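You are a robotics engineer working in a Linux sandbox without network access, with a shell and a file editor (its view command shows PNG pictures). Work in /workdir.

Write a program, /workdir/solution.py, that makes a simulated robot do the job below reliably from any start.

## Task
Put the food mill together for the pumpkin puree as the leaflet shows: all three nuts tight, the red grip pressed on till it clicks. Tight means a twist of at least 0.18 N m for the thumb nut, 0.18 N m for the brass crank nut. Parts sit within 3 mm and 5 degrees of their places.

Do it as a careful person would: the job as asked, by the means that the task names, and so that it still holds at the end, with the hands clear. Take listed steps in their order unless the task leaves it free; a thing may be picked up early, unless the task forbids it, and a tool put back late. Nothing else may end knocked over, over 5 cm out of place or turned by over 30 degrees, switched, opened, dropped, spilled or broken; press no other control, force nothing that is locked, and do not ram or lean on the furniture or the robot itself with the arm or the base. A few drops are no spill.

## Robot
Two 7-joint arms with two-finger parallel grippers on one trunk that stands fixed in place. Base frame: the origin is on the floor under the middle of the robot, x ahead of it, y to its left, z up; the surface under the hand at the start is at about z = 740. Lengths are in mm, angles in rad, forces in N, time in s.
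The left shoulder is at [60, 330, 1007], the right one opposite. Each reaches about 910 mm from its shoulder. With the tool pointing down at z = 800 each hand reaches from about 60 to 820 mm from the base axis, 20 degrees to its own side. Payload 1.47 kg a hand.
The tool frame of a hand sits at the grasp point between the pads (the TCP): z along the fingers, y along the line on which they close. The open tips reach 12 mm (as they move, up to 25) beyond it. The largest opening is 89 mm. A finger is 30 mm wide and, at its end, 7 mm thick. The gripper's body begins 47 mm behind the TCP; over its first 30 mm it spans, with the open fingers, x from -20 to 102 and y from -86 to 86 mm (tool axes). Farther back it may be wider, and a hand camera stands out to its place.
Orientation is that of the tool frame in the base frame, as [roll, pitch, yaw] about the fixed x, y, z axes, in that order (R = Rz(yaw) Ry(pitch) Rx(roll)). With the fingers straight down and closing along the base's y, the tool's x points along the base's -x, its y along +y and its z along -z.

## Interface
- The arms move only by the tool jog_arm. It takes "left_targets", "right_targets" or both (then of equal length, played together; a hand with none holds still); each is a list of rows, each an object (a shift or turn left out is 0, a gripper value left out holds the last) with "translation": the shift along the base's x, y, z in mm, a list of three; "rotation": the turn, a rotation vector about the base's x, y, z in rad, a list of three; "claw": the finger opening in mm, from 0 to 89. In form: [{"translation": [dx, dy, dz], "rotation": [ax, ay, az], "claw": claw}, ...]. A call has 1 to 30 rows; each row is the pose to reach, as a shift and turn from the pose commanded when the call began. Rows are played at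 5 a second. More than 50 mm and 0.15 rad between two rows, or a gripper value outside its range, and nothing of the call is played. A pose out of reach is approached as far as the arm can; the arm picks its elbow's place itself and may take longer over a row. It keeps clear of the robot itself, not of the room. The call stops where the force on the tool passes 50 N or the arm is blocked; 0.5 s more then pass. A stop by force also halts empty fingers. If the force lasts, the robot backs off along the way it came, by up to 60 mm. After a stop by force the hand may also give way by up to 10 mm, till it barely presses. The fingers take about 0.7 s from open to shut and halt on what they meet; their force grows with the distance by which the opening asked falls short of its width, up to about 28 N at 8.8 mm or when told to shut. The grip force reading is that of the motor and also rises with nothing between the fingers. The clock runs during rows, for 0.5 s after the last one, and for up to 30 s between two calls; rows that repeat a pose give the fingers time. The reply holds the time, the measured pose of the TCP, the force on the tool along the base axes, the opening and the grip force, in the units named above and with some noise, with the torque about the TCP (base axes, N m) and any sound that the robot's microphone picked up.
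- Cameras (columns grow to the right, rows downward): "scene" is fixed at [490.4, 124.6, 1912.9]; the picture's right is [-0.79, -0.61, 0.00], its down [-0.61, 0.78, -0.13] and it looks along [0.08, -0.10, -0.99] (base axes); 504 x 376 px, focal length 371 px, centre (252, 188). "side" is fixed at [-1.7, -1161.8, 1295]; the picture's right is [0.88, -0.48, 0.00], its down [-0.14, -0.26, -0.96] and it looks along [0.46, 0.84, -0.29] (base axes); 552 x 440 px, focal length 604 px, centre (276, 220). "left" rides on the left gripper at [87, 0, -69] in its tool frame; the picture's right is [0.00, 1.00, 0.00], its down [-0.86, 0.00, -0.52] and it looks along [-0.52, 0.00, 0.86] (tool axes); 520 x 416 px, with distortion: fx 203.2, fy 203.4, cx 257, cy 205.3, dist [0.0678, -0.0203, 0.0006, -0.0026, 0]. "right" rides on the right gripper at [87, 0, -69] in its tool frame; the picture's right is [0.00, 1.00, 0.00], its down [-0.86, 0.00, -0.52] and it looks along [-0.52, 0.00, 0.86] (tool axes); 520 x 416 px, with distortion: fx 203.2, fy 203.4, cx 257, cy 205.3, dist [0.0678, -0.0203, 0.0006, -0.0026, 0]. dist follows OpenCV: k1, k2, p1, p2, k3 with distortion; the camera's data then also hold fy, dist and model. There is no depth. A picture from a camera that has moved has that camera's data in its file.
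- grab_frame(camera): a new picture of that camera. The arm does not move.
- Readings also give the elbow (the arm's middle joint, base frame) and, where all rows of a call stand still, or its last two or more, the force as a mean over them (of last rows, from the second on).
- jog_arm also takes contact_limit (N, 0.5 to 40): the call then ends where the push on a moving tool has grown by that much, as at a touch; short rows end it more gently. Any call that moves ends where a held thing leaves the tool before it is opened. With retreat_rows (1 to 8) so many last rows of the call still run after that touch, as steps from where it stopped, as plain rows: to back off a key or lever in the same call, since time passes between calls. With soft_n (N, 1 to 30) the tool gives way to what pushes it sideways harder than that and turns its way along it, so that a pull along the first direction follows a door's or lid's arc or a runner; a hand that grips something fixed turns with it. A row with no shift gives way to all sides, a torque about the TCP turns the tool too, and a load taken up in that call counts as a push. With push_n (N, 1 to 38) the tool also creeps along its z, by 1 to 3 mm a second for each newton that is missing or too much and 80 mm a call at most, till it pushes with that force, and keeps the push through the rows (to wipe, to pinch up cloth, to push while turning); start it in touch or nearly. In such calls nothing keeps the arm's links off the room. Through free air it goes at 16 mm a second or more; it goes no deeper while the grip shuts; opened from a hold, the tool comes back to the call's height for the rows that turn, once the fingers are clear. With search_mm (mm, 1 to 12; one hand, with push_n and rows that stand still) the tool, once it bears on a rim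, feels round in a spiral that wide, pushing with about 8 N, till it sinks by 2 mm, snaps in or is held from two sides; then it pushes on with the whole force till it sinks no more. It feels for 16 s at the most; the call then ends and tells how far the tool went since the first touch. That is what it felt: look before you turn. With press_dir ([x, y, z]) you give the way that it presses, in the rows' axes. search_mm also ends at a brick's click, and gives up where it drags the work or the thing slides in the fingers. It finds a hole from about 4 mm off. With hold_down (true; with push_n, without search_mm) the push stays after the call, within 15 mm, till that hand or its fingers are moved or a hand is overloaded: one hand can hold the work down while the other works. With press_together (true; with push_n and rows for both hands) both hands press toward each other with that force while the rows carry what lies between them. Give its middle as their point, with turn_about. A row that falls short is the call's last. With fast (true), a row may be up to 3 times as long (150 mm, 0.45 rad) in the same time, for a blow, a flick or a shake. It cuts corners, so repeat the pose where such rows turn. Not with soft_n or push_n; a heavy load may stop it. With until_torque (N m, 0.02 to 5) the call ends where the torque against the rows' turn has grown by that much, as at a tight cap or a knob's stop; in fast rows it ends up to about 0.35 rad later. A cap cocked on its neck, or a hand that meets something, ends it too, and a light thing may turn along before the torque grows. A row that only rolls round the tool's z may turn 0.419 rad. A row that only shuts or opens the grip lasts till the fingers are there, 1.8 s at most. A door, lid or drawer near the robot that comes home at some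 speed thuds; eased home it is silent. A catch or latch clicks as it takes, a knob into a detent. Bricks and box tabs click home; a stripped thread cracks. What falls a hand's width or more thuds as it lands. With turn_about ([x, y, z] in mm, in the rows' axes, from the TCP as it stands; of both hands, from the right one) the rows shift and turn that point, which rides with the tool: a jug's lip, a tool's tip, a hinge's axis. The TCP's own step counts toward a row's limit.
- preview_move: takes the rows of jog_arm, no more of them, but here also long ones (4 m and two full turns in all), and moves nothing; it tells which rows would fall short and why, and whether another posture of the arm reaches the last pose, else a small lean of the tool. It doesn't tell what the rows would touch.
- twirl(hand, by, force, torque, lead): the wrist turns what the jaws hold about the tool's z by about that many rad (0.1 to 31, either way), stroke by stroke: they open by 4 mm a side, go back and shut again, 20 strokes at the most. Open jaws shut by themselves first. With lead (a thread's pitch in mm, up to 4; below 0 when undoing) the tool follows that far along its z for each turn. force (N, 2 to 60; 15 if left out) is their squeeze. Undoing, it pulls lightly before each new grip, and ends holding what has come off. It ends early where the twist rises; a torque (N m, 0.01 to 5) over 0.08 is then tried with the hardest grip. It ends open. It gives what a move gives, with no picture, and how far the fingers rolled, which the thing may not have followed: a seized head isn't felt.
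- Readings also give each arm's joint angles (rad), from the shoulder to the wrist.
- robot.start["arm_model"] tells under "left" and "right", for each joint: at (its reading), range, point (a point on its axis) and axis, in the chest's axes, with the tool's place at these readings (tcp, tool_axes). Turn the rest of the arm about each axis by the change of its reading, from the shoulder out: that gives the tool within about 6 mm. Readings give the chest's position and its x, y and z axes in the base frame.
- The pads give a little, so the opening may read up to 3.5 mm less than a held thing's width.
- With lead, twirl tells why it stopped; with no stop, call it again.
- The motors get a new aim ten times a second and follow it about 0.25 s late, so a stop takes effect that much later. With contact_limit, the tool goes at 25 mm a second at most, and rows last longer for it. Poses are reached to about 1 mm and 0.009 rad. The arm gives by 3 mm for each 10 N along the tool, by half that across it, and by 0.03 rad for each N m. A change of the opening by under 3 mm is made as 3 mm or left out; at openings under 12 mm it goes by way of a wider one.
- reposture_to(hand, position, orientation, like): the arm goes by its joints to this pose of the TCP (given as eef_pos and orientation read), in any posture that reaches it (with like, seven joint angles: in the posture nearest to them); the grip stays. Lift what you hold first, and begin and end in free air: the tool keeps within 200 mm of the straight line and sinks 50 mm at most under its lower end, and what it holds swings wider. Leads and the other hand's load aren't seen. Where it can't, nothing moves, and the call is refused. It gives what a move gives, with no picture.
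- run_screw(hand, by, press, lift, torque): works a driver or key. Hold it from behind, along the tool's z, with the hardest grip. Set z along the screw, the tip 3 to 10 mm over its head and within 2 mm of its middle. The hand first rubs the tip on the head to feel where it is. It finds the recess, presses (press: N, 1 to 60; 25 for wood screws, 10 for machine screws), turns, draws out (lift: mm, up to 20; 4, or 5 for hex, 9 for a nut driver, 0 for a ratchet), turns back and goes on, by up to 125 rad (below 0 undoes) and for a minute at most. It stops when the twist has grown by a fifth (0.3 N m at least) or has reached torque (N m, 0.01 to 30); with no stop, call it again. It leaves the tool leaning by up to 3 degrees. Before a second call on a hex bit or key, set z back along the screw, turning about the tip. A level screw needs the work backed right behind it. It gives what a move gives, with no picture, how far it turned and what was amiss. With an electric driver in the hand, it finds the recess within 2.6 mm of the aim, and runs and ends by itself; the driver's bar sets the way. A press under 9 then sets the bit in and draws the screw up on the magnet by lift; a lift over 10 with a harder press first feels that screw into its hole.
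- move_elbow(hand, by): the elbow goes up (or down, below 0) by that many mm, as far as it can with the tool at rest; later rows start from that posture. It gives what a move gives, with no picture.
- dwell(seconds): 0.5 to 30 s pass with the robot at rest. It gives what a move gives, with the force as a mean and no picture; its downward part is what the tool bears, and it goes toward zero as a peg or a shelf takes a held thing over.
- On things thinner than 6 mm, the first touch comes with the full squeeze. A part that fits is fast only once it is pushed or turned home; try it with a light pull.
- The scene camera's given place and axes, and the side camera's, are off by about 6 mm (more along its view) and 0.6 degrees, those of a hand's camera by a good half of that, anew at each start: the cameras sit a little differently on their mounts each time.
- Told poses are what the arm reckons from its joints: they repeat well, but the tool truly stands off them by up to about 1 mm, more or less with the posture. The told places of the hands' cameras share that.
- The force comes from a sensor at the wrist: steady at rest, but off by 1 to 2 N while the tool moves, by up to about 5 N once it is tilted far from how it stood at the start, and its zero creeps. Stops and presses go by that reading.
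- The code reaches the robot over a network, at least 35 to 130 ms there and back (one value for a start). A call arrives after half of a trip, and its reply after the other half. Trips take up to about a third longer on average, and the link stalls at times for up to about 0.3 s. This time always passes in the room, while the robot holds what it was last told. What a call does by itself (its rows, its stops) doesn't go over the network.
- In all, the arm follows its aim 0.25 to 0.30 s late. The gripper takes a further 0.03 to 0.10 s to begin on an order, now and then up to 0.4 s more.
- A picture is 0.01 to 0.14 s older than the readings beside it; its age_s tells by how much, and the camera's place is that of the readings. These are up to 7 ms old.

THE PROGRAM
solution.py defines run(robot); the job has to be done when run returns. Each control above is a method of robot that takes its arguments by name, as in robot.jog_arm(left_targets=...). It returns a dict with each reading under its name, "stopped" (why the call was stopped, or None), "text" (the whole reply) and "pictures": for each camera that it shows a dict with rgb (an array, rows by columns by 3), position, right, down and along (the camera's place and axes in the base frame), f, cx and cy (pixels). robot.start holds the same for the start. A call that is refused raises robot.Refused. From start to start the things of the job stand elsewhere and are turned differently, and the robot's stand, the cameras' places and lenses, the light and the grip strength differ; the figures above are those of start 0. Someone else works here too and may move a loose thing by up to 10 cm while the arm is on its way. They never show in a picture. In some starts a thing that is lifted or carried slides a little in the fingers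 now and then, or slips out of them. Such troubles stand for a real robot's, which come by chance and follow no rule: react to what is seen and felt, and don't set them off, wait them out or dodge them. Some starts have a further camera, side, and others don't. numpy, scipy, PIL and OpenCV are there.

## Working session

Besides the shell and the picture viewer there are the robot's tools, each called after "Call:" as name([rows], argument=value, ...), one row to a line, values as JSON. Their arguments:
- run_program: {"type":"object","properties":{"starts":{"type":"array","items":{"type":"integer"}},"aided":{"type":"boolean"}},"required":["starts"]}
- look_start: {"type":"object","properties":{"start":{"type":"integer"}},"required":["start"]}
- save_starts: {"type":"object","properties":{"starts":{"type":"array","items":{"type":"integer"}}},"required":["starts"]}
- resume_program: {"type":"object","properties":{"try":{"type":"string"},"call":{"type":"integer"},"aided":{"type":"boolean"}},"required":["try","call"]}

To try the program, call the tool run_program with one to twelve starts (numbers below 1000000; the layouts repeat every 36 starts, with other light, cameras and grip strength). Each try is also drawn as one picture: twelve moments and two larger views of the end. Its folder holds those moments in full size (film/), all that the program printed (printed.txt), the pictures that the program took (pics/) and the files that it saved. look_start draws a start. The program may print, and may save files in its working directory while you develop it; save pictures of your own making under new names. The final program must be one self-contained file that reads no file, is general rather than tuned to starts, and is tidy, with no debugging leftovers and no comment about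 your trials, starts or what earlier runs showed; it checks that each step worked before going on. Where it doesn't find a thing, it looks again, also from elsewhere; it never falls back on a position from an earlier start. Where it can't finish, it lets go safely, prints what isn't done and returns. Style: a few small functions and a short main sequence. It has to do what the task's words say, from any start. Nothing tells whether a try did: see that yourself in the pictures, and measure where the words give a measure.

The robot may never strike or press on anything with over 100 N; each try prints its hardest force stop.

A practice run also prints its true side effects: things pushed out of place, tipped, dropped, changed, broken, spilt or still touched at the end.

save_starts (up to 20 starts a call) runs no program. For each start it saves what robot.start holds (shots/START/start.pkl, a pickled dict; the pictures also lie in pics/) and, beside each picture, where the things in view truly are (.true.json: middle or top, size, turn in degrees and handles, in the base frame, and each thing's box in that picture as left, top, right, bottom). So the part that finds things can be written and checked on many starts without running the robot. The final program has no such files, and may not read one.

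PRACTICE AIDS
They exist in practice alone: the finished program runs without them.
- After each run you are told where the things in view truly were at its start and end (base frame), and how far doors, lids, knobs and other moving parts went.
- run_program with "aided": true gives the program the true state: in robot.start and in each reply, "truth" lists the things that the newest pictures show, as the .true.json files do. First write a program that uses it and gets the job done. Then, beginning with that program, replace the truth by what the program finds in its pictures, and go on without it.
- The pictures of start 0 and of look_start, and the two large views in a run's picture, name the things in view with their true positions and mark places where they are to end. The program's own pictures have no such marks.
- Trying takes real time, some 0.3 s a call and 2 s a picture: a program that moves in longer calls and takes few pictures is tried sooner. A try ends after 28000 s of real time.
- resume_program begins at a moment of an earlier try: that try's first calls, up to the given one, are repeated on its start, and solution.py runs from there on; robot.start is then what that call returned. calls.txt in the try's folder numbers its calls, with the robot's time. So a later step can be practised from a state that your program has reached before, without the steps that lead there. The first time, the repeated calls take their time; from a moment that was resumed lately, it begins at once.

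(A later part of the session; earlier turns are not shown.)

```bash
cd /workdir; cat src/10_geometry.py src/20_shapes.py src/30_vision.py
```

```text
"""Assembles the food mill with both arms, guided by the hand cameras and the wrist forces.

Lengths are in mm and angles in rad. A pose is a 4 x 4 matrix. A part's origin lies at its
bottom, with z along its bore; the bowl's x runs along its studs, away from its handle.
"""
from contextlib import suppress
from dataclasses import dataclass
from functools import lru_cache
from itertools import product

import cv2
import numpy as np
from numpy import arctan2, cos, hypot, pi, radians, sin
from numpy.linalg import inv, norm
from scipy.optimize import least_squares
from scipy.spatial.transform import Rotation

TABLE = 740.0
UP = np.array([0.0, 0.0, 1.0])
DOWN = np.diag([1.0, -1.0, -1.0, 1.0])


class Failed(Exception):
    """A step could not be done."""


# ---------------------------------------------------------------- geometry

def shift(x=0.0, y=0.0, z=0.0):
    pose = np.eye(4)
    pose[:3, 3] = x, y, z
    return pose


def turn(x=0.0, y=0.0, z=0.0):
    pose = np.eye(4)
    pose[:3, :3] = cv2.Rodrigues(np.array([x, y, z], float))[0]
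    return pose


def about(point, motion):
    """The motion, or each of a stack, made about this point instead of the origin."""
    return shift(*point) @ motion @ shift(*-np.array(point))


def rotation_vector(pose):
    return Rotation.from_matrix(pose[:3, :3]).as_rotvec()


def apply(pose, points):
    """Moves points by a pose, or by each of a stack of poses."""
    origin = pose[:3, 3] if pose.ndim == 2 else pose[:, None, :3, 3]
    return np.asarray(points) @ pose[..., :3, :3].swapaxes(-1, -2) + origin


def unit(vectors):
    return vectors / (norm(vectors, axis=-1, keepdims=True) + 1e-9)


def heading(vector):
    return arctan2(vector[..., 1], vector[..., 0])


def wrap(angle):
    return (angle + pi) % (2 * pi) - pi


def around(count):
    return np.arange(count) * 2 * pi / count


def spread(low, high, step):
    return np.linspace(low, high, 2 + int(abs(high - low) / step))


def tilt(pose):
    return np.arccos(np.clip(pose[..., 2, 2], -1, 1))


def twist(pose):
    """The heading of its x once it is set upright by the shortest way."""
    x, z = pose[..., :3, 0], pose[..., :3, 2]
    return heading(x - z * x[..., 2:] / (1 + z[..., 2:] + 1e-9))


# ---------------------------------------------------------------- shapes

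def line(*corners):
    """Points along a polyline, each with its direction: rows of six numbers."""
    rows = []
    for a, b in zip(np.array(corners, float), np.array(corners[1:], float)):
        count = int(np.clip(norm(b - a) / 2.5, 1, 12 + norm(b - a) / 12))
        steps = (np.arange(count)[:, None] + 0.5) / count
        rows.append(np.hstack([a + steps * (b - a), np.tile(unit(b - a), (count, 1))]))
    return np.vstack(rows)


def moved(pose, edges):
    return np.hstack([apply(pose, edges[:, :3]), edges[:, 3:] @ pose[:3, :3].T])


class Round:
    """A body of revolution about z (or a hole of that form), with sharp edges at the given rims."""

    def __init__(self, z, r, at=np.eye(4), hole=False, rims=(0, -1)):
        self.z, self.r = np.array(z, float), np.broadcast_to(r, len(z))
        self.at, self.back, self.hole = at, inv(at), hole
        self.rims = np.zeros((0, 6))
        for z, r in zip(self.z[list(rims)], self.r[list(rims)]):
            a = around(int(12 * np.sqrt(r / 2.5)))
            self.rims = np.r_[self.rims, np.c_[r * cos(a), r * sin(a), z + 0 * a, -sin(a), cos(a), 0 * a]]

    def edges(self, eye):
        rows, eye = [self.rims], apply(self.back, eye)
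        for i in range(0 if self.hole else len(self.z) - 1):
            z, r = self.z[i:i + 2], self.r[i:i + 2]
            graze = (r[0] + (r[1] - r[0]) / (z[1] - z[0]) * (eye[2] - z[0])) / (hypot(*eye[:2]) + 1e-9)
            if abs(graze) < 1:
                sides = heading(eye) + np.arccos(graze) * np.array([-1, 1])
                rows += [line(*np.c_[r * cos(a), r * sin(a), z]) for a in sides]
        return moved(self.at, np.vstack(rows))

    def skin(self, step):
        rings = [(z, np.interp(z, self.z, self.r)) for z in spread(self.z[0], self.z[-1], step)]
        rings += [(self.z[-1], r) for r in np.arange(0, self.r[-1], step) if self.r[-1] < 70]
        return apply(self.at, [(r * cos(a), r * sin(a), z) for z, r in rings for a in spread(0, 2 * pi, step / (r + 2))])

    def contains(self, points, margin):
        x, y, z = apply(self.back, points).T
        return ((z > self.z[0] - margin) & (z < self.z[-1] + margin)
                & (x * x + y * y < (np.interp(z, self.z, self.r) + margin) ** 2))


class Block:
    """A box (or a hole of that form)."""

    def __init__(self, x, y, z, at=np.eye(4), hole=False):
        self.low, self.high = np.sort([x, y, z]).T
        self.at, self.back, self.hole = at, inv(at), hole
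        self.corners = apply(at, list(product(x, y, z)))
        self.rims = np.vstack([line(self.corners[i], self.corners[i + step])
                               for step in (1, 2, 4) for i in range(8) if not i & step])

    def edges(self, eye):
        return self.rims

    def skin(self, step):
        points = np.array(list(product(*(spread(*ends, step) for ends in zip(self.low, self.high)))))
        return apply(self.at, points[((points == self.low) | (points == self.high)).any(1)])

    def contains(self, points, margin):
        points = apply(self.back, points)
        x, y, z = np.moveaxis(np.maximum(self.low - points, points - self.high), -1, 0)
        return np.maximum(np.maximum(x, y), z) < margin


class Wire:
    """The edge of a thin sheet."""
    hole = False

    def __init__(self, *corners):
        self.rims = line(*corners)

    def edges(self, eye):
        return self.rims

    def skin(self, step):
        return self.rims[:, :3]

    def contains(self, points, margin):
        return np.zeros(len(points), bool)


def bore(z, r, x=0):
    return Round(z, r, shift(x), hole=True)


@dataclass(eq=False)
class Thing:
    name: str
    shape: list
    middle: tuple           # a point on its axis, about where its bulk is
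    paint: str = None       # a colour that tells it from the rest
    yaws: tuple = (0,)      # the turns about its z that are told apart in a search
    tips: tuple = (0,)      # how far from upright it may come to rest, in degrees
    pose: np.ndarray = None
    mounted: bool = False

    def __post_init__(self):
        self.points = np.vstack([piece.skin(4) for piece in self.shape if not piece.hole])
        self.radius = norm(self.points - self.middle, axis=1).max()
        self.box = Block(*np.c_[self.points.min(0), self.points.max(0)])

    @property
    def place(self):
        return apply(self.pose, self.middle)

    def hides(self, points, eye):
        """Which points it hides from eye, all in its own frame."""
        start = np.maximum(norm(points - self.middle, axis=1) - self.radius, 0)
        steps = start[:, None] + np.r_[0.8, 1.3, 2, 3, 4.5, np.arange(6, min(2 * self.radius, 240), 3)]
        rays = points[:, None] + unit(eye - points)[:, None] * steps[..., None]
        hit = self.box.contains(rays, 0)
        rays, inside = rays[hit], np.zeros(hit.sum(), bool)
        for piece in self.shape:
            inside = inside & ~piece.contains(rays, 0.2) if piece.hole else inside | piece.contains(rays, -0.2)
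        hit[hit] = inside
        return hit.any(1)

    def outline(self, pose, eye):
        """The edges that show from eye when it is at pose, in its own frame."""
        eye = apply(inv(pose), eye)
        edges = np.vstack([piece.edges(eye) for piece in self.shape])
        return edges[~self.hides(edges[:, :3], eye)]


class Mill(Thing):
    """The bowl. Parts in it go with it and hide some of its edges; the bar adds its own."""

    def outline(self, pose, eye):
        edges = super().outline(pose, eye)
        if BAR.mounted:
            at = inv(self.pose) @ BAR.pose
            edges = np.vstack([edges, moved(at, BAR.outline(pose @ at, eye))])
        for part in PARTS:
            if part.mounted:
                back = inv(part.pose) @ self.pose
                edges = edges[~part.hides(apply(back, edges[:, :3]), apply(back @ inv(pose), eye))]
        return edges


def nut(name, paint):
    return Thing(name, [Round((0, 5), 6, rims=(0,)), Round((5, 15), 12.6), bore((0, 15), 2.8)],
                 (0, 0, 9), paint, tips=(0, 45, 90))


HANDLE = turn(z=radians(145)) @ shift(z=99) @ turn(y=pi / 2)
BLADE = [(55 * cos(a), 55 * sin(a), 1.6 + 7.2 * a) for a in np.linspace(0, radians(206), 40)]
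STUD, PIN = 106, 66
BOWL = Mill('bowl', [
    Round((29, 109.2), (65, 95.8), rims=(1,)), bore((33, 109.2), (62, 91.5)),
    Round((28, 33), 52.5, hole=True, rims=(1,)),
    Round((92, 115), 3.5, HANDLE, rims=()), Round((115, 200), 10.5, HANDLE),
    *[Block((91 * s, 118.7 * s), (-15, 15), (110, 113)) for s in (-1, 1)],
    *[Round((113, 131.5), 2.5, shift(STUD * s), rims=(1,)) for s in (-1, 1)],
    *[Round((0, 9), 6, turn(z=a) @ shift(96), rims=(1,)) for a in around(3) - pi / 2],
    *[Round((0, 50), 3.5, turn(z=a) @ shift(97, 0, 7) @ turn(y=-0.5), rims=()) for a in around(3) - pi / 2],
], (0, 0, 80), yaws=around(72))
DISC = Thing('sieve disc', [Round((0, 3.3), 60.5, rims=()), Round((3.3, 21), 9, rims=()),
                            Wire(*[(55.2 * cos(a), 55.2 * sin(a), 3.4) for a in spread(0, 2 * pi, 0.08)])], (0, 0, 5), 'dotted')
PADDLE = Thing('paddle', [
    Round((0, 29.7), 13.3, rims=(1,)), Round((29.7, 87.5), 5.8), Block((-3.7, 3.7), (-3.7, 3.7), (87.5, 97.8)),
    Round((97.8, 108), 3, rims=(1,)), Wire(BLADE[0] * np.array([0.25, 0.25, 1]), *BLADE, BLADE[-1] * np.array([0.25, 0.25, 1])),
], (0, 0, 25), yaws=around(12), tips=(0, 15))
SLEEVE = Thing('sleeve', [Round((0, 47), 11), bore((0, 47), 6.2)], (0, 0, 23.5), 'white', tips=(0, 90))
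BAR = Thing('cross bar', [Block((-119, 119), (-14, 14), (0, 6)), bore((0, 6), 6.3),
                          bore((0, 6), 3.5, -STUD), bore((0, 6), 3.5, STUD)], (0, 0, 3), yaws=around(72) / 2)
CRANK = Thing('crank', [Block((-12.5, 78.5), (-12, 12), (0, 10)), Round((10, 25), 4, shift(PIN)),
                        Block((-3.85, 3.85), (-3.85, 3.85), (0, 10), hole=True)], (33, 0, 5), 'black', around(48))
GRIP = Thing('red grip', [Round((0, 14, 33, 42), (8.8, 10.7, 13.8, 10.5)), bore((0, 20), 4)], (0, 0, 24), 'red', tips=(0, 82))
THUMB_NUTS = nut('first thumb nut', 'black'), nut('second thumb nut', 'black')
BRASS_NUT = nut('brass nut', 'brass')
LEAFLETS = [Thing('leaflet', [Block((0, 3), (-210, 210), (0, 306), turn(y=radians(30)))], (0, 0, 0),
                  yaws=radians(np.arange(-12, 13, 1.5))) for _ in range(2)]
PARTS = DISC, PADDLE, BAR, CRANK, GRIP, BRASS_NUT, *THUMB_NUTS, SLEEVE
THINGS = BOWL, *LEAFLETS, *PARTS


def fingertip(gap):
    """How far the fingers reach beyond the tool's origin."""
    return 55 * cos(np.arcsin((gap - 18.4) / 110)) - 30.2


@lru_cache
def hand_shape(gap):
    """Boxes round the two fingers, then round their links, the body, the camera and the wrist."""
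    tip, half = fingertip(gap), gap / 2
    return [*[Block((-15, 15), (s * half, s * (half + 8)), (tip - 25, tip)) for s in (-1, 1)],
            *[Block((-15, 15), (s * half, s * (half + 16)), (tip - 60, tip - 25)) for s in (-1, 1)],
            *[Block((-18, 18), (s * half, s * (half + 40)), (tip - 90, tip - 55)) for s in (-1, 1)],
            Block((-20, 20), (-55, 55), (-77, -47)), Block((20, 104), (-18, 18), (-140, -47)),
            Block((-40, 40), (-55, 55), (-150, -77)), Block((-60, 45), (-42, 42), (-290, -100))]


# ---------------------------------------------------------------- pictures

class View:
    """A picture from a hand camera."""

    def __init__(self, picture, arm):
        self.lens, self.arm, self.tool = picture, arm, arm.pose
        self.told = shift(*picture['position'])
        self.told[:3, :3] = Rotation.from_matrix(np.c_[picture['right'], picture['down'], picture['along']]).as_matrix()
        self.image = cv2.GaussianBlur(picture['rgb'].astype(np.float32), (0, 0), 0.7)
        self.clear = np.zeros(self.image.shape[:2], np.uint8)
        self.clear[3:int(0.82 * len(self.clear)), 3:-3] = 1
        for block in hand_shape(arm.gap)[:6]:
            corners = self.project(apply(self.tool, block.corners)).astype(np.int32)
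            cv2.fillConvexPoly(self.clear, cv2.convexHull(corners), 0)
        self.clear = cv2.erode(self.clear, np.ones((5, 5)))
        self.paints = paints(self.image, self.clear)
        self.dots = cv2.GaussianBlur(np.dstack([20 * self.paints['dotted']] * 3), (0, 0), 1)

    @property
    def camera(self):
        return self.told @ self.arm.camera_error

    @property
    def eye(self):
        return self.camera[:3, 3]

    def project(self, points):
        x, y, z = np.moveaxis(apply(inv(self.camera), points), -1, 0)
        x, y = x / np.maximum(z, 1), y / np.maximum(z, 1)
        k1, k2, p1, p2 = self.lens.get('dist', (0, 0, 0, 0))[:4]
        r = np.minimum(x * x + y * y, 3)
        radial = 1 + k1 * r + k2 * r * r
        u = x * radial + 2 * p1 * x * y + p2 * (r + 2 * x * x)
        v = y * radial + 2 * p2 * x * y + p1 * (r + 2 * y * y)
        return np.stack([u * self.lens['f'] + self.lens['cx'],
                         v * self.lens.get('fy', self.lens['f']) + self.lens['cy']], -1)

    def blank(self, mask, thing):
        """Clears the pixels of mask that the thing covers."""
        for piece in thing.shape:
            points = apply(thing.pose, piece.edges(apply(inv(thing.pose), self.eye))[:, :3])
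            points = points[unit(points - self.eye) @ self.camera[:3, 2] > 0.4]
            if len(points):
                cv2.fillConvexPoly(mask, cv2.convexHull(self.project(points).round().astype(np.int32)), 0)

    def sees(self, points, others):
        """Which points lie in the picture, behind neither the fingers nor other things."""
        seen = sample(self.clear, self.project(points)[None], cv2.INTER_NEAREST)[0] > 0
        for thing in others:
            toward = thing.place - self.eye
            near = seen & (norm(np.cross(unit(points - self.eye), toward), axis=1) < thing.radius)
            if near.any():
                back = inv(thing.pose)
                seen[near] = ~thing.hides(apply(back, points[near]), apply(back, self.eye))
        return seen


def sample(image, pixels, method=cv2.INTER_LINEAR):
    return cv2.remap(image, pixels.astype(np.float32), None, method)


def ramp(value, low, high):
    return np.clip((value - low) / (high - low), 0, 1)


def dotted(image, clear):
    """Where small dark spots lie close together."""
    light = cv2.GaussianBlur(np.log(image.mean(2) + 15), (0, 0), 0.8)
    xx, xy, yy = (cv2.Sobel(light, -1, *order) for order in ((2, 0), (1, 1), (0, 2)))
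    spots = ramp((xx + yy) / 2 - hypot((xx - yy) / 2, xy), 0.07, 0.12) * clear
    return cv2.morphologyEx(spots, cv2.MORPH_CLOSE, cv2.getStructuringElement(cv2.MORPH_ELLIPSE, (19, 19)))


def paints(image, clear):
    """How black, white, red, brass and dotted each pixel looks, from 0 to 1."""
    white = np.median(image[clear > 0], axis=0)
    r, g, b = np.moveaxis(image * white.mean() / white + 4, -1, 0)
    light = np.maximum(r, g)
    ground = cv2.morphologyEx(cv2.medianBlur(light, 5), cv2.MORPH_CLOSE, np.ones((45, 45)))
    shade = cv2.morphologyEx(cv2.medianBlur(np.minimum(light, 255).astype(np.uint8), 15), cv2.MORPH_OPEN, np.ones((35, 35)))
    grey = ramp(r / b, 1.7, 1.3)
    return {'black': ramp(light / ground, 0.65, 0.45) * grey,
            'white': ramp(light / np.maximum(shade, 1.08 * white.mean()), 1.1, 1.3) * grey,
            'red': ramp(r / g, 1.7, 2.3),
            'brass': ramp(g / b, 1.9, 2.6),
            'dotted': dotted(image, clear)}


def edge_field(image, faint):
    """The edges as complex numbers: at twice the angle of their run, and of size a half where they are so faint."""
    level = cv2.blur(image.mean(2), (5, 5)) + 15
    square = ((np.gradient(image, axis=0) + 1j * np.gradient(image, axis=1)) ** 2).sum(2) / level ** 2
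    return -square / (abs(square) + faint ** 2)


def edge_offsets(view, thing, edges, reach):
    """For each model edge point: its pixel, its normal, and the offset and quality of the edge seen there."""
    pixels = view.project(edges[:, :3])
    along = unit(view.project(edges[:, :3] + 0.1 * edges[:, 3:]) - pixels)
    normal = along[:, ::-1] * (-1, 1)
    steps = np.arange(-reach - 1, reach + 1.1, 0.5)
    across = pixels[:, None] + normal[:, None] * steps[:, None]
    image = view.dots if thing.paint == 'dotted' else view.image
    left, mid, right = (sample(image, across + side * along[:, None], cv2.INTER_CUBIC) for side in (-1, 0, 1))
    profile = (left + mid + right) / 3
    level = profile.mean((1, 2))[:, None] + 15
    slope = norm(profile[:, 2:] - profile[:, :-2], axis=2) / level
    skew = norm(right - left, axis=2)[:, 1:-1] / 2 / level
    quality = np.clip((slope ** 2 - 2 * skew ** 2) / (slope ** 2 + 0.06 ** 2), 0, 1)[:, 1:-1]
    peaks = (slope[:, 1:-1] >= slope[:, :-2]) & (slope[:, 1:-1] > slope[:, 2:])
    merit = peaks * quality * slope[:, 1:-1] ** 0.3 * np.exp(-(steps[2:-2] / reach) ** 2)
    rows, best = np.arange(len(edges)), merit.argmax(1)
    a, b, c = (slope[rows, best + k] for k in range(3))
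    offset = steps[best + 2] + 0.25 * np.clip((a - c) / np.minimum(a - 2 * b + c, -1e-6), -1, 1)
    return pixels, normal, offset, (peaks * quality)[rows, best]


def shown_edges(thing, pose, view, others):
    edges = thing.outline(pose, view.eye)
    return edges[view.sees(apply(pose, edges[:, :3]), others)]


def match(thing, pose, views, others=()):
    """The share of the thing's edges, at this pose, that the views bear out; and how many points that rests on."""
    found = [np.zeros(0)]
    for view in views:
        edges = shown_edges(thing, pose, view, others)
        if len(edges):
            _, _, offset, quality = edge_offsets(view, thing, moved(pose, edges), 2)
            found.append(quality * np.exp(-(offset / 1.1) ** 2))
    found = np.concatenate(found)
    return found.sum() / (len(found) + 10), len(found)


def fit(thing, pose, views, others=(), slack=(20, 20, 20, 1, 1, 1), axes=np.eye(3),
        reaches=(5, 4, 3, 2, 2, 1.5), calibrate=None):
    """Moves a pose till the thing's edges lie on those in the views.

    slack is how far it may shift along and turn about the axes. The camera of the arm
    named by calibrate is corrected along with it.
    """
    stiffness = np.diag(1 / np.r_[slack, [4, 4, 4, 0.01, 0.01, 0.01] if calibrate else []] ** 2)
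    total = np.zeros(len(stiffness))
    for step, reach in enumerate(reaches):
        if step % 2 == 0:
            shown = [shown_edges(thing, pose, view, others) for view in views]
        middle = apply(pose, thing.middle)
        matrix, pull = stiffness.copy(), -stiffness @ total
        for view, edges in zip(views, shown):
            if len(edges) == 0:
                continue
            edges = moved(pose, edges)
            points = edges[:, :3]
            pixels, normal, offset, quality = edge_offsets(view, thing, edges, reach)
            weight = quality * np.maximum(1 - (offset / reach) ** 2, 0) ** 2
            slope = ((view.project(points + 0.01 * np.eye(3)[:, None]) - pixels) * normal).sum(2).T * 100
            columns = [slope @ axes, np.cross(points - middle, slope) @ axes]
            if calibrate:
                own = -view.camera[:3, :3] * (view.arm is calibrate)
                columns += [slope @ own, np.cross(points - view.eye, slope) @ own]
            jacobian = np.hstack(columns)
            matrix += jacobian.T @ (jacobian * weight[:, None])
            pull += jacobian.T @ (weight * offset)
        change = np.linalg.solve(matrix, pull)
        total += change
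        pose = shift(*axes @ change[:3]) @ about(middle, turn(*axes @ change[3:6])) @ pose
        if calibrate:
            calibrate.camera_error = calibrate.camera_error @ shift(*change[6:9]) @ turn(*change[9:])
    return pose




def best_fit(thing, starts, views, others, slack):
    """The best match that a fit from any of these poses comes to, and its pose."""
    poses = [fit(thing, start, views, others, slack) for start in starts]
    return max(((match(thing, pose, views, others)[0], pose) for pose in poses), key=lambda found: found[0])


def likeliest(thing, pose, views, others, changes, count):
    """Of the poses that these changes make of pose, so many whose edges run best along those in the views."""
    total = np.zeros(len(changes))
    for view in views:
        edges = moved(pose, shown_edges(thing, pose, view, others))
        if len(edges):
            edges = edges[::len(edges) // 150 + 1]
            run = unit(view.project(edges[:, :3] + 0.1 * edges[:, 3:]) - view.project(edges[:, :3])) @ (1j, 1)
            field = edge_field(view.image, 0.04) * view.clear
            field = cv2.GaussianBlur(np.dstack([field.real, field.imag]).astype(np.float32), (0, 0), 1)
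            total += (sample(field, view.project(apply(changes, edges[:, :3]))) @ (1, -1j) @ run ** 2).real
    return changes[total.argsort()[::-1][:count]] @ pose
```

```bash
cd /workdir; cat src/35_search.py src/40_arm.py
```

```text
# ---------------------------------------------------------------- finding things

CELL, LAYER = 3.0, 6.0
TABLE_AREA = (230, -540), (980, 640)
LEAFLET_AREA = (680, -800), (960, 300)


class Sweep:
    """The views laid onto level planes, where they agree on the edges that lie at that height."""

    def __init__(self, views, area, others=()):
        self.views, self.layers = views, {}
        self.x, self.y = np.meshgrid(*(np.arange(low, high, CELL) for low, high in zip(*area)), indexing='ij')
        self.clear = [view.clear.copy() for view in views]
        for (view, clear), thing in product(zip(views, self.clear), others):
            view.blank(clear, thing)

    def layer(self, index):
        """Maps of the edges in each of eight directions, and of the paints, so many layers over the table."""
        if index not in self.layers:
            points = np.dstack([self.x, self.y, 0 * self.x + TABLE + index * LAYER])
            edges, paint, total = 0, {}, 0.15
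            for view, clear in zip(self.views, self.clear):
                pixels = view.project(points).astype(np.float32)
                weight = sample(clear, pixels, cv2.INTER_NEAREST) * (300 / norm(points - view.eye, axis=2)) ** 3
                edges = edges + weight * edge_field(sample(view.image, pixels), 0.12)
                paint = {k: paint.get(k, 0) + weight * sample(v, pixels) for k, v in view.paints.items()}
                total = total + weight
            edges = [(edges / total * np.exp(-1j * a)).real.astype(np.float32) for a in around(8)]
            self.layers[index] = ([np.pad(e, 80) for e in edges], {k: v / total for k, v in paint.items()})
        return self.layers[index]

    def response(self, thing, pose):
        """How well the thing, at this pose about the origin, fits when moved over each cell."""
        edges = moved(pose, thing.outline(pose, (TABLE + 350) * UP))
        edges = edges[(abs(edges[:, 5]) < 0.9) & (edges[:, 2] < TABLE + 135)]
        edges = edges[::len(edges) // 100 + 1]
        rows, columns = self.x.shape
        total = np.zeros_like(self.x, np.float32)
        for x, y, z, dx, dy, _ in edges:
            i, j = 80 + round(x / CELL), 80 + round(y / CELL)
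            maps = self.layer(round((z - TABLE) / LAYER))[0]
            total += maps[round(arctan2(dy, dx) * 8 / pi) % 8][i:i + rows, j:j + columns]
        total /= len(edges)
        if thing.paint:
            paint = self.layer(round((np.percentile(edges[:, 2], 70) - TABLE) / LAYER))[1][thing.paint]
            if thing.paint == 'dotted':
                return cv2.blur(paint, (33, 33))
            total = (total + 0.3) * np.minimum(2 * cv2.blur(paint, (5, 5)), 1)
        return total

    def clutter(self, points, floor):
        """For each set of points, how strongly the edges of things that rise over the floor show under it."""
        first = int((floor - TABLE) / LAYER + 1.4)
        strength = np.max([self.layer(first + k)[0] for k in range(3)], (0, 1))
        cells = (points[..., :2] - (self.x[0, 0], self.y[0, 0])) / CELL + 80.5
        i, j = np.moveaxis(np.clip(cells, 0, np.array(strength.shape) - 1).astype(int), -1, 0)
        return np.sqrt((strength[i, j] ** 4).mean(-1))

    def guesses(self, thing, tip, count, others, wrong):
        """The likeliest poses of the thing at this tip, at different places that other things leave free."""
        rises = (0, 7, 14) if thing in PARTS else (0,)
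        poses = [shift(z=rise) @ rest(thing, attitude) for attitude in attitudes(thing, [tip]) for rise in rises]
        best, which = np.zeros_like(self.x), np.zeros(self.x.shape, int)
        for index, pose in enumerate(poses):
            response = self.response(thing, pose)
            which[response > best] = index
            best = np.maximum(best, response)
        for x, y, _ in wrong:
            best[hypot(self.x - x, self.y - y) < 25] = 0
        while count and best.max() > 0.05:
            cell = np.unravel_index(best.argmax(), best.shape)
            best[hypot(self.x - self.x[cell], self.y - self.y[cell]) < 15] = 0
            pose = shift(self.x[cell], self.y[cell]) @ poses[which[cell]]
            if not taken(thing, pose, others):
                count -= 1
                yield pose


def taken(thing, pose, others):
    """Whether the thing at this pose would be where one of the others is."""
    middle = apply(pose, thing.middle)
    return any(norm(middle - other.place) < 300 if thing in LEAFLETS and other in LEAFLETS
               else any(piece.contains(apply(inv(other.pose), [middle]), 8)[0] for piece in other.shape)
               for other in others)


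def rest(thing, attitude):
    """The thing in this attitude on the table, with its middle over the origin."""
    pose = attitude @ shift(*-np.array(thing.middle))
    return shift(z=TABLE - apply(pose, thing.points)[:, 2].min()) @ pose


def attitudes(thing, tips):
    for tip, yaw in product(radians(tips), thing.yaws):
        for toward in around(int(max(1, np.sqrt(abs(sin(tip))) * (6 + thing.radius / 4 + 4 * abs(sin(tip)))))):
            yield turn(z=toward) @ turn(y=tip) @ turn(z=yaw - toward)


def best_views(thing, pose, views, others, count=4):
    """The views that show most of the thing, from nearest."""
    points = apply(pose, thing.points[::len(thing.points) // 40 + 1])
    worth = [view.sees(points, others).mean() ** 2 / norm(view.eye - points.mean(0)) for view in views]
    return [views[i] for i in np.argsort(worth)[::-1][:count] if worth[i] > 0.3 * max(worth)]


def paint_contrast(thing, pose, view):
    """How much more of the thing's paint shows within its outline than just round it."""
    area = np.zeros_like(view.clear)
    cv2.fillConvexPoly(area, cv2.convexHull(view.project(apply(pose, thing.points)).round().astype(np.int32)), 1)
    ring = cv2.dilate(area, np.ones((11, 11))) - cv2.dilate(area, np.ones((5, 5)))
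    within, outside = (cv2.mean(view.paints[thing.paint], mask * view.clear)[0] for mask in (area, ring))
    return within - 1.6 * outside


def score(thing, pose, views, others):
    """From 0 to 1, how sure the views make it that the thing lies at this pose."""
    lowest = apply(pose, thing.points)[:, 2].min() - TABLE
    if not views or not -9 < lowest < 25 or taken(thing, pose, others):
        return 0
    share = match(thing, pose, views, others)[0]
    if thing.paint:
        contrast = np.mean([paint_contrast(thing, pose, view) for view in views])
        share *= np.clip(contrast / (0.12 if thing.paint == 'white' else 0.5), 0, 1)
    return share


def find(thing, sweep, others, count=6, slack=(20, 20, 6, 0.4, 0.4, 0.4), wrong=()):
    """The best score that any pose of the thing gets in the sweep's views, and that pose."""
    def refine(pose):
        views = best_views(thing, pose, sweep.views, others)
        pose = fit(thing, pose, views, others, slack)
        return score(thing, pose, views, others), pose

    guesses = [pose for tip in thing.tips for pose in sweep.guesses(thing, tip, count, others, wrong)]
    best = max(map(refine, guesses), key=lambda found: found[0], default=(0, None))
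    if best[0] > 0.1 and thing.radius < 30:
        centre = shift(*apply(best[1], thing.middle))
        others_tried = [centre @ attitude @ shift(*-np.array(thing.middle)) for attitude in attitudes(thing, thing.tips)]
        best = max(best, *map(refine, others_tried), key=lambda found: found[0])
    return best


# ---------------------------------------------------------------- arms

REACH = 646             # from the shoulder to the wrist joint
GIVE = 0.5              # how far the tool gives way for each newton


def hand_pose(place, yaw, lean=0.0):
    """The tool at place, with its camera toward yaw and its fingers leaning that way from straight down."""
    return shift(*place) @ turn(z=yaw) @ turn(y=-lean) @ DOWN


@lru_cache
def hand_points(gap):
    """Points on the pads, and points on the rest of the hand."""
    skins = [block.skin(step) for block, step in zip(hand_shape(gap), (8, 8, 11, 11, 14, 14, 14, 14, 20, 25))]
    return np.vstack(skins[:2]), np.vstack(skins[2:])


def known(*but):
    return [thing for thing in THINGS if thing.pose is not None and thing not in but]


class Ground:
    """A map of the heights of things, and of further points, widened by each of three margins."""
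    MARGINS = 2, 6, 14

    def __init__(self, things, points=np.zeros((1, 3))):
        points = np.vstack([points, *[apply(thing.pose, thing.points) for thing in things]])
        heights = np.zeros((700, 1000), np.float32)
        np.maximum.at(heights, self.cells(points), points[:, 2])
        self.maps = [cv2.dilate(heights, cv2.getStructuringElement(cv2.MORPH_ELLIPSE, (m + 1, m + 1))) + m / 2
                     for m in self.MARGINS]

    @staticmethod
    def cells(points):
        return (np.clip(points[..., 0] / 2 + 0.5, 0, 699).astype(int),
                np.clip(points[..., 1] / 2 + 500.5, 0, 999).astype(int))

    def overlaps(self, points):
        """For each margin, how far the points would have to rise to be clear."""
        cells = self.cells(points)
        return [(heights[cells] - points[..., 2]).max(-1) for heights in self.maps]


class Arm:
    """An arm with its hand and camera.

    load is the part in its fingers, held that part's pose in the tool, and origin the pose that it was taken from.
    """

    def __init__(self, robot, side):
        self.robot, self.side = robot, side
        self.model = {name: np.array(value) for name, value in robot.start['arm_model'][side].items()}
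        self.chest = shift(*robot.start['chest position'])
        self.shoulder = apply(self.chest, self.model['point'][0])
        self.roll_sense = -np.sign(self.model['axis'][6] @ self.model['tool_axes'][2])
        self.home = hand_pose((310, self.shoulder[1], 1060), 0)
        self.wall = abs(self.shoulder[1]) + 150     # the y that it keeps short of; at first no more than it needs
        self.camera_error = np.eye(4)
        self.load = self.held = self.origin = self.other = None
        self.steadying = False
        self.read(robot.start)
        self.rest = self.wrench

    def read(self, reply):
        def reading(name):
            return np.array(reply[f'{self.side}_{name}'])
        self.pose = shift(*reading('eef_pos'))
        self.pose[:3, :3] = Rotation.from_euler('xyz', reading('orientation')).as_matrix()
        self.gap, self.joints = float(reading('finger_gap')), reading('joint angles')
        self.wrench, self.text = np.r_[reading('wrist_force'), reading('torque')], reply['text']
        if self.load:
            self.load.pose = self.pose @ self.held
            if self.gap < HOLDS[self.load].width - 5:
                part, self.load.pose, self.load = self.load, None, None
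                raise Failed(f'the {part.name} slipped out of the fingers')

    @property
    def strain(self):
        """The force and torque on the tool, beyond what it last read in free air."""
        return self.wrench - self.rest

    def look(self):
        return View(self.robot.grab_frame(camera=self.side)['pictures'][self.side], self)

    def forward(self, joints):
        """The tool's pose and the elbow's place at these joint angles."""
        model, links = self.model, [self.chest]
        for point, axis, change in zip(model['point'], model['axis'], joints - model['at']):
            links.append(links[-1] @ about(point, turn(*axis * change)))
        tool = shift(*model['tcp'])
        tool[:3, :3] = model['tool_axes'].T
        return links[-1] @ tool, apply(links[4], model['point'][3])

    def posture(self, pose):
        """Joint angles for a tool pose, with the elbow up and away from the wall."""
        def misses(joints):
            tool, elbow = self.forward(joints)
            return np.r_[(tool - pose)[:3, 3], 300 * rotation_vector(tool @ inv(pose)),
                         3 * joints[2], joints[4], 0.1 * max(elbow[1] + 175 - self.wall, 0)]
        outward = self.outward(pose)
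        roll = np.clip(wrap(twist(pose @ DOWN) - outward), -3, 3)
        start = outward * self.model['axis'][0, 2], 0.1, 0, 2, 0, 1.2 - tilt(pose @ DOWN), self.roll_sense * roll
        return least_squares(misses, start, bounds=self.model['range'].T, ftol=1e-4).x

    def wrist(self, poses):
        """Where the wrist joint is with the tool at these poses."""
        along = poses[..., :3, 2]
        behind = poses[..., :3, 3] - 247 * along
        inward = self.shoulder - behind
        return behind + 76 * unit(inward - along * (inward * along).sum(-1, keepdims=True))

    def stretch(self, poses):
        return norm(self.wrist(poses) - self.shoulder, axis=-1)

    def room(self, poses, body):
        """How far the wrist, and points that ride with the tool, keep off the wall."""
        return self.wall - np.maximum(apply(poses, body)[..., 1].max(-1), self.wrist(poses)[..., 1] + 100)

    def outward(self, poses):
        return heading(poses[..., :3, 3] - self.shoulder)

    def coordinates(self, pose, roll=0.0):
        """Place, lean and yaw of a tool pose, with the yaw counted as the wrist would roll to it."""
        near = self.outward(pose) + roll
        yaw = near + wrap(twist(pose @ DOWN) - near)
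        return np.r_[pose[:3, 3], rotation_vector(pose @ DOWN @ turn(z=-yaw))[:2], yaw]

    def way_to(self, target, step=45):
        """Poses from here to the target, a row apart."""
        a, b = self.coordinates(self.pose, self.roll_sense * self.joints[6]), self.coordinates(target)
        count = 1 + int(max(norm((b - a)[:3]) / step, (norm((b - a)[3:5]) + abs(b - a)[5]) / 0.14))
        return [shift(*c[:3]) @ turn(*c[3:5]) @ turn(z=c[5]) @ DOWN for c in np.linspace(a, b, count + 1)[1:]]

    def play(self, poses, claws=None, **options):
        """Plays tool poses as rows, with one finger opening or one for each; tells why it stopped, if it did."""
        claws = np.broadcast_to(claws, len(poses))
        for first in range(0, len(poses), 30):
            rows = [{'translation': (pose - self.pose)[:3, 3].tolist(),
                     'rotation': rotation_vector(pose @ inv(self.pose)).tolist(),
                     **({} if claw is None else {'claw': float(claw)})}
                    for pose, claw in zip(poses[first:first + 30], claws[first:])]
            try:
                reply = self.robot.jog_arm(**{f'{self.side}_targets': rows}, **options)
            except self.robot.Refused as reason:
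                raise Failed(f'a move of the {self.side} hand was refused ({reason})')
            self.read(reply)
            if reply['stopped']:
                return reply['stopped']

    def follow(self, poses, claw=None):
        """Moves through free air."""
        self.confirm(poses[-1], self.play([*poses, poses[-1]], claw))

    def confirm(self, target, stopped):
        miss = inv(target) @ self.pose
        if norm(miss[:3, 3]) > 4 or norm(rotation_vector(miss)) > 0.04:
            raise Failed(f'the {self.side} hand fell short ({stopped or "out of reach"})')
        self.rest = self.wrench

    def feel(self, target, limit=4):
        """Moves slowly toward the target; tells whether it touched something on the way."""
        return bool(self.play([*self.way_to(target, 3.5), target], contact_limit=limit))

    def rise(self, height):
        self.follow(self.way_to(shift(z=height) @ self.pose, 15))

    def travel(self, target, claw=None):
        """Moves up, over all things and down to the target, once the other arm has made room."""
        if target is not self.home and not self.other.steadying:
            self.other.park()
        load = [apply(self.held, self.load.points[::5])] if self.load else []
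        body = np.vstack([*hand_points(20), *hand_points(round(max(self.gap, 20))), *load])
        ground = Ground(known(self.load), apply(self.other.pose, hand_points(89)[1]))

        def lack(poses):
            points = apply(poses, body)
            return np.maximum(ground.overlaps(points)[-1], TABLE + 70 - points[..., 2].min(1))

        way = np.array([self.pose, *self.way_to(target)])
        heights = way[:, 2, 3] + np.maximum(lack(way) + 25, 0)
        for index, pose in enumerate(way):
            pose[2, 3] = min(heights[:index + 3].max(), heights[max(index - 2, 0):].max())
            while self.stretch(pose) > REACH + 2:
                pose[:2, 3] += 2 * unit(self.shoulder[:2] - pose[:2, 3])
            if 0 < index < len(way) - 1:
                pose[1, 3] -= max(20 - self.room(pose, body), 0)
        if norm(way[0] - self.pose) > 3:
            self.follow(self.way_to(way[0]))
        self.swing(way[1:], lambda poses: np.maximum(lack(poses) + 10, 12 - self.room(poses, body)))
        if norm((target - self.pose)[:3, 3]) > 3 or abs((claw or self.gap) - self.gap) > 2:
            self.follow(self.way_to(target), claw)

    def swing(self, way, danger):
        """Goes by the joints to the end of the way; by stages, where it would stray into danger."""
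        joints = self.posture(way[-1])
        dangers = danger(np.array([self.forward(between)[0] for between in np.linspace(self.joints, joints, 15)]))
        if len(way) > 1 and dangers.max() > max(0, dangers[0], dangers[-1]) + 1:
            self.swing(way[:len(way) // 2], danger)
            self.swing(way[len(way) // 2:], danger)
            return
        try:
            reply = self.robot.reposture_to(hand=self.side, position=way[-1, :3, 3].tolist(), like=joints.tolist(),
                                            orientation=Rotation.from_matrix(way[-1, :3, :3]).as_euler('xyz').tolist())
        except self.robot.Refused:
            self.follow([pose for start, end in zip([self.pose, *way], way) for pose in bridge(start, end)])
        else:
            self.read(reply)
            self.confirm(way[-1], reply['stopped'])

    def park(self):
        if norm((self.pose - self.home)[:3, 3]) > 20:
            self.travel(self.home)

    def shut_on(self, width):
        """Shuts the fingers; tells whether they met something of that width."""
        self.play([self.pose] * 2, 0)
        return -4.5 < self.gap - width < 2.5

    def let_go(self, more=18):
        """Eases off the force on the tool, then opens the fingers by so much."""
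        self.load, self.steadying, claw = None, False, min(self.gap + more, 89)
        eased = shift(*np.clip(GIVE * self.strain[:3], (-4, -4, 0), (4, 4, 20))) @ self.pose
        self.play([eased] * 3, [None, claw, claw])


def bridge(start, end):
    """The pose end, after as many others as it takes to cover the distance to it in rows."""
    back = (start - end)[:3, 3]
    count = 1 + int(norm(back) / 48)
    return [shift(*back * k / count) @ end for k in range(count - 1, -1, -1)]
```

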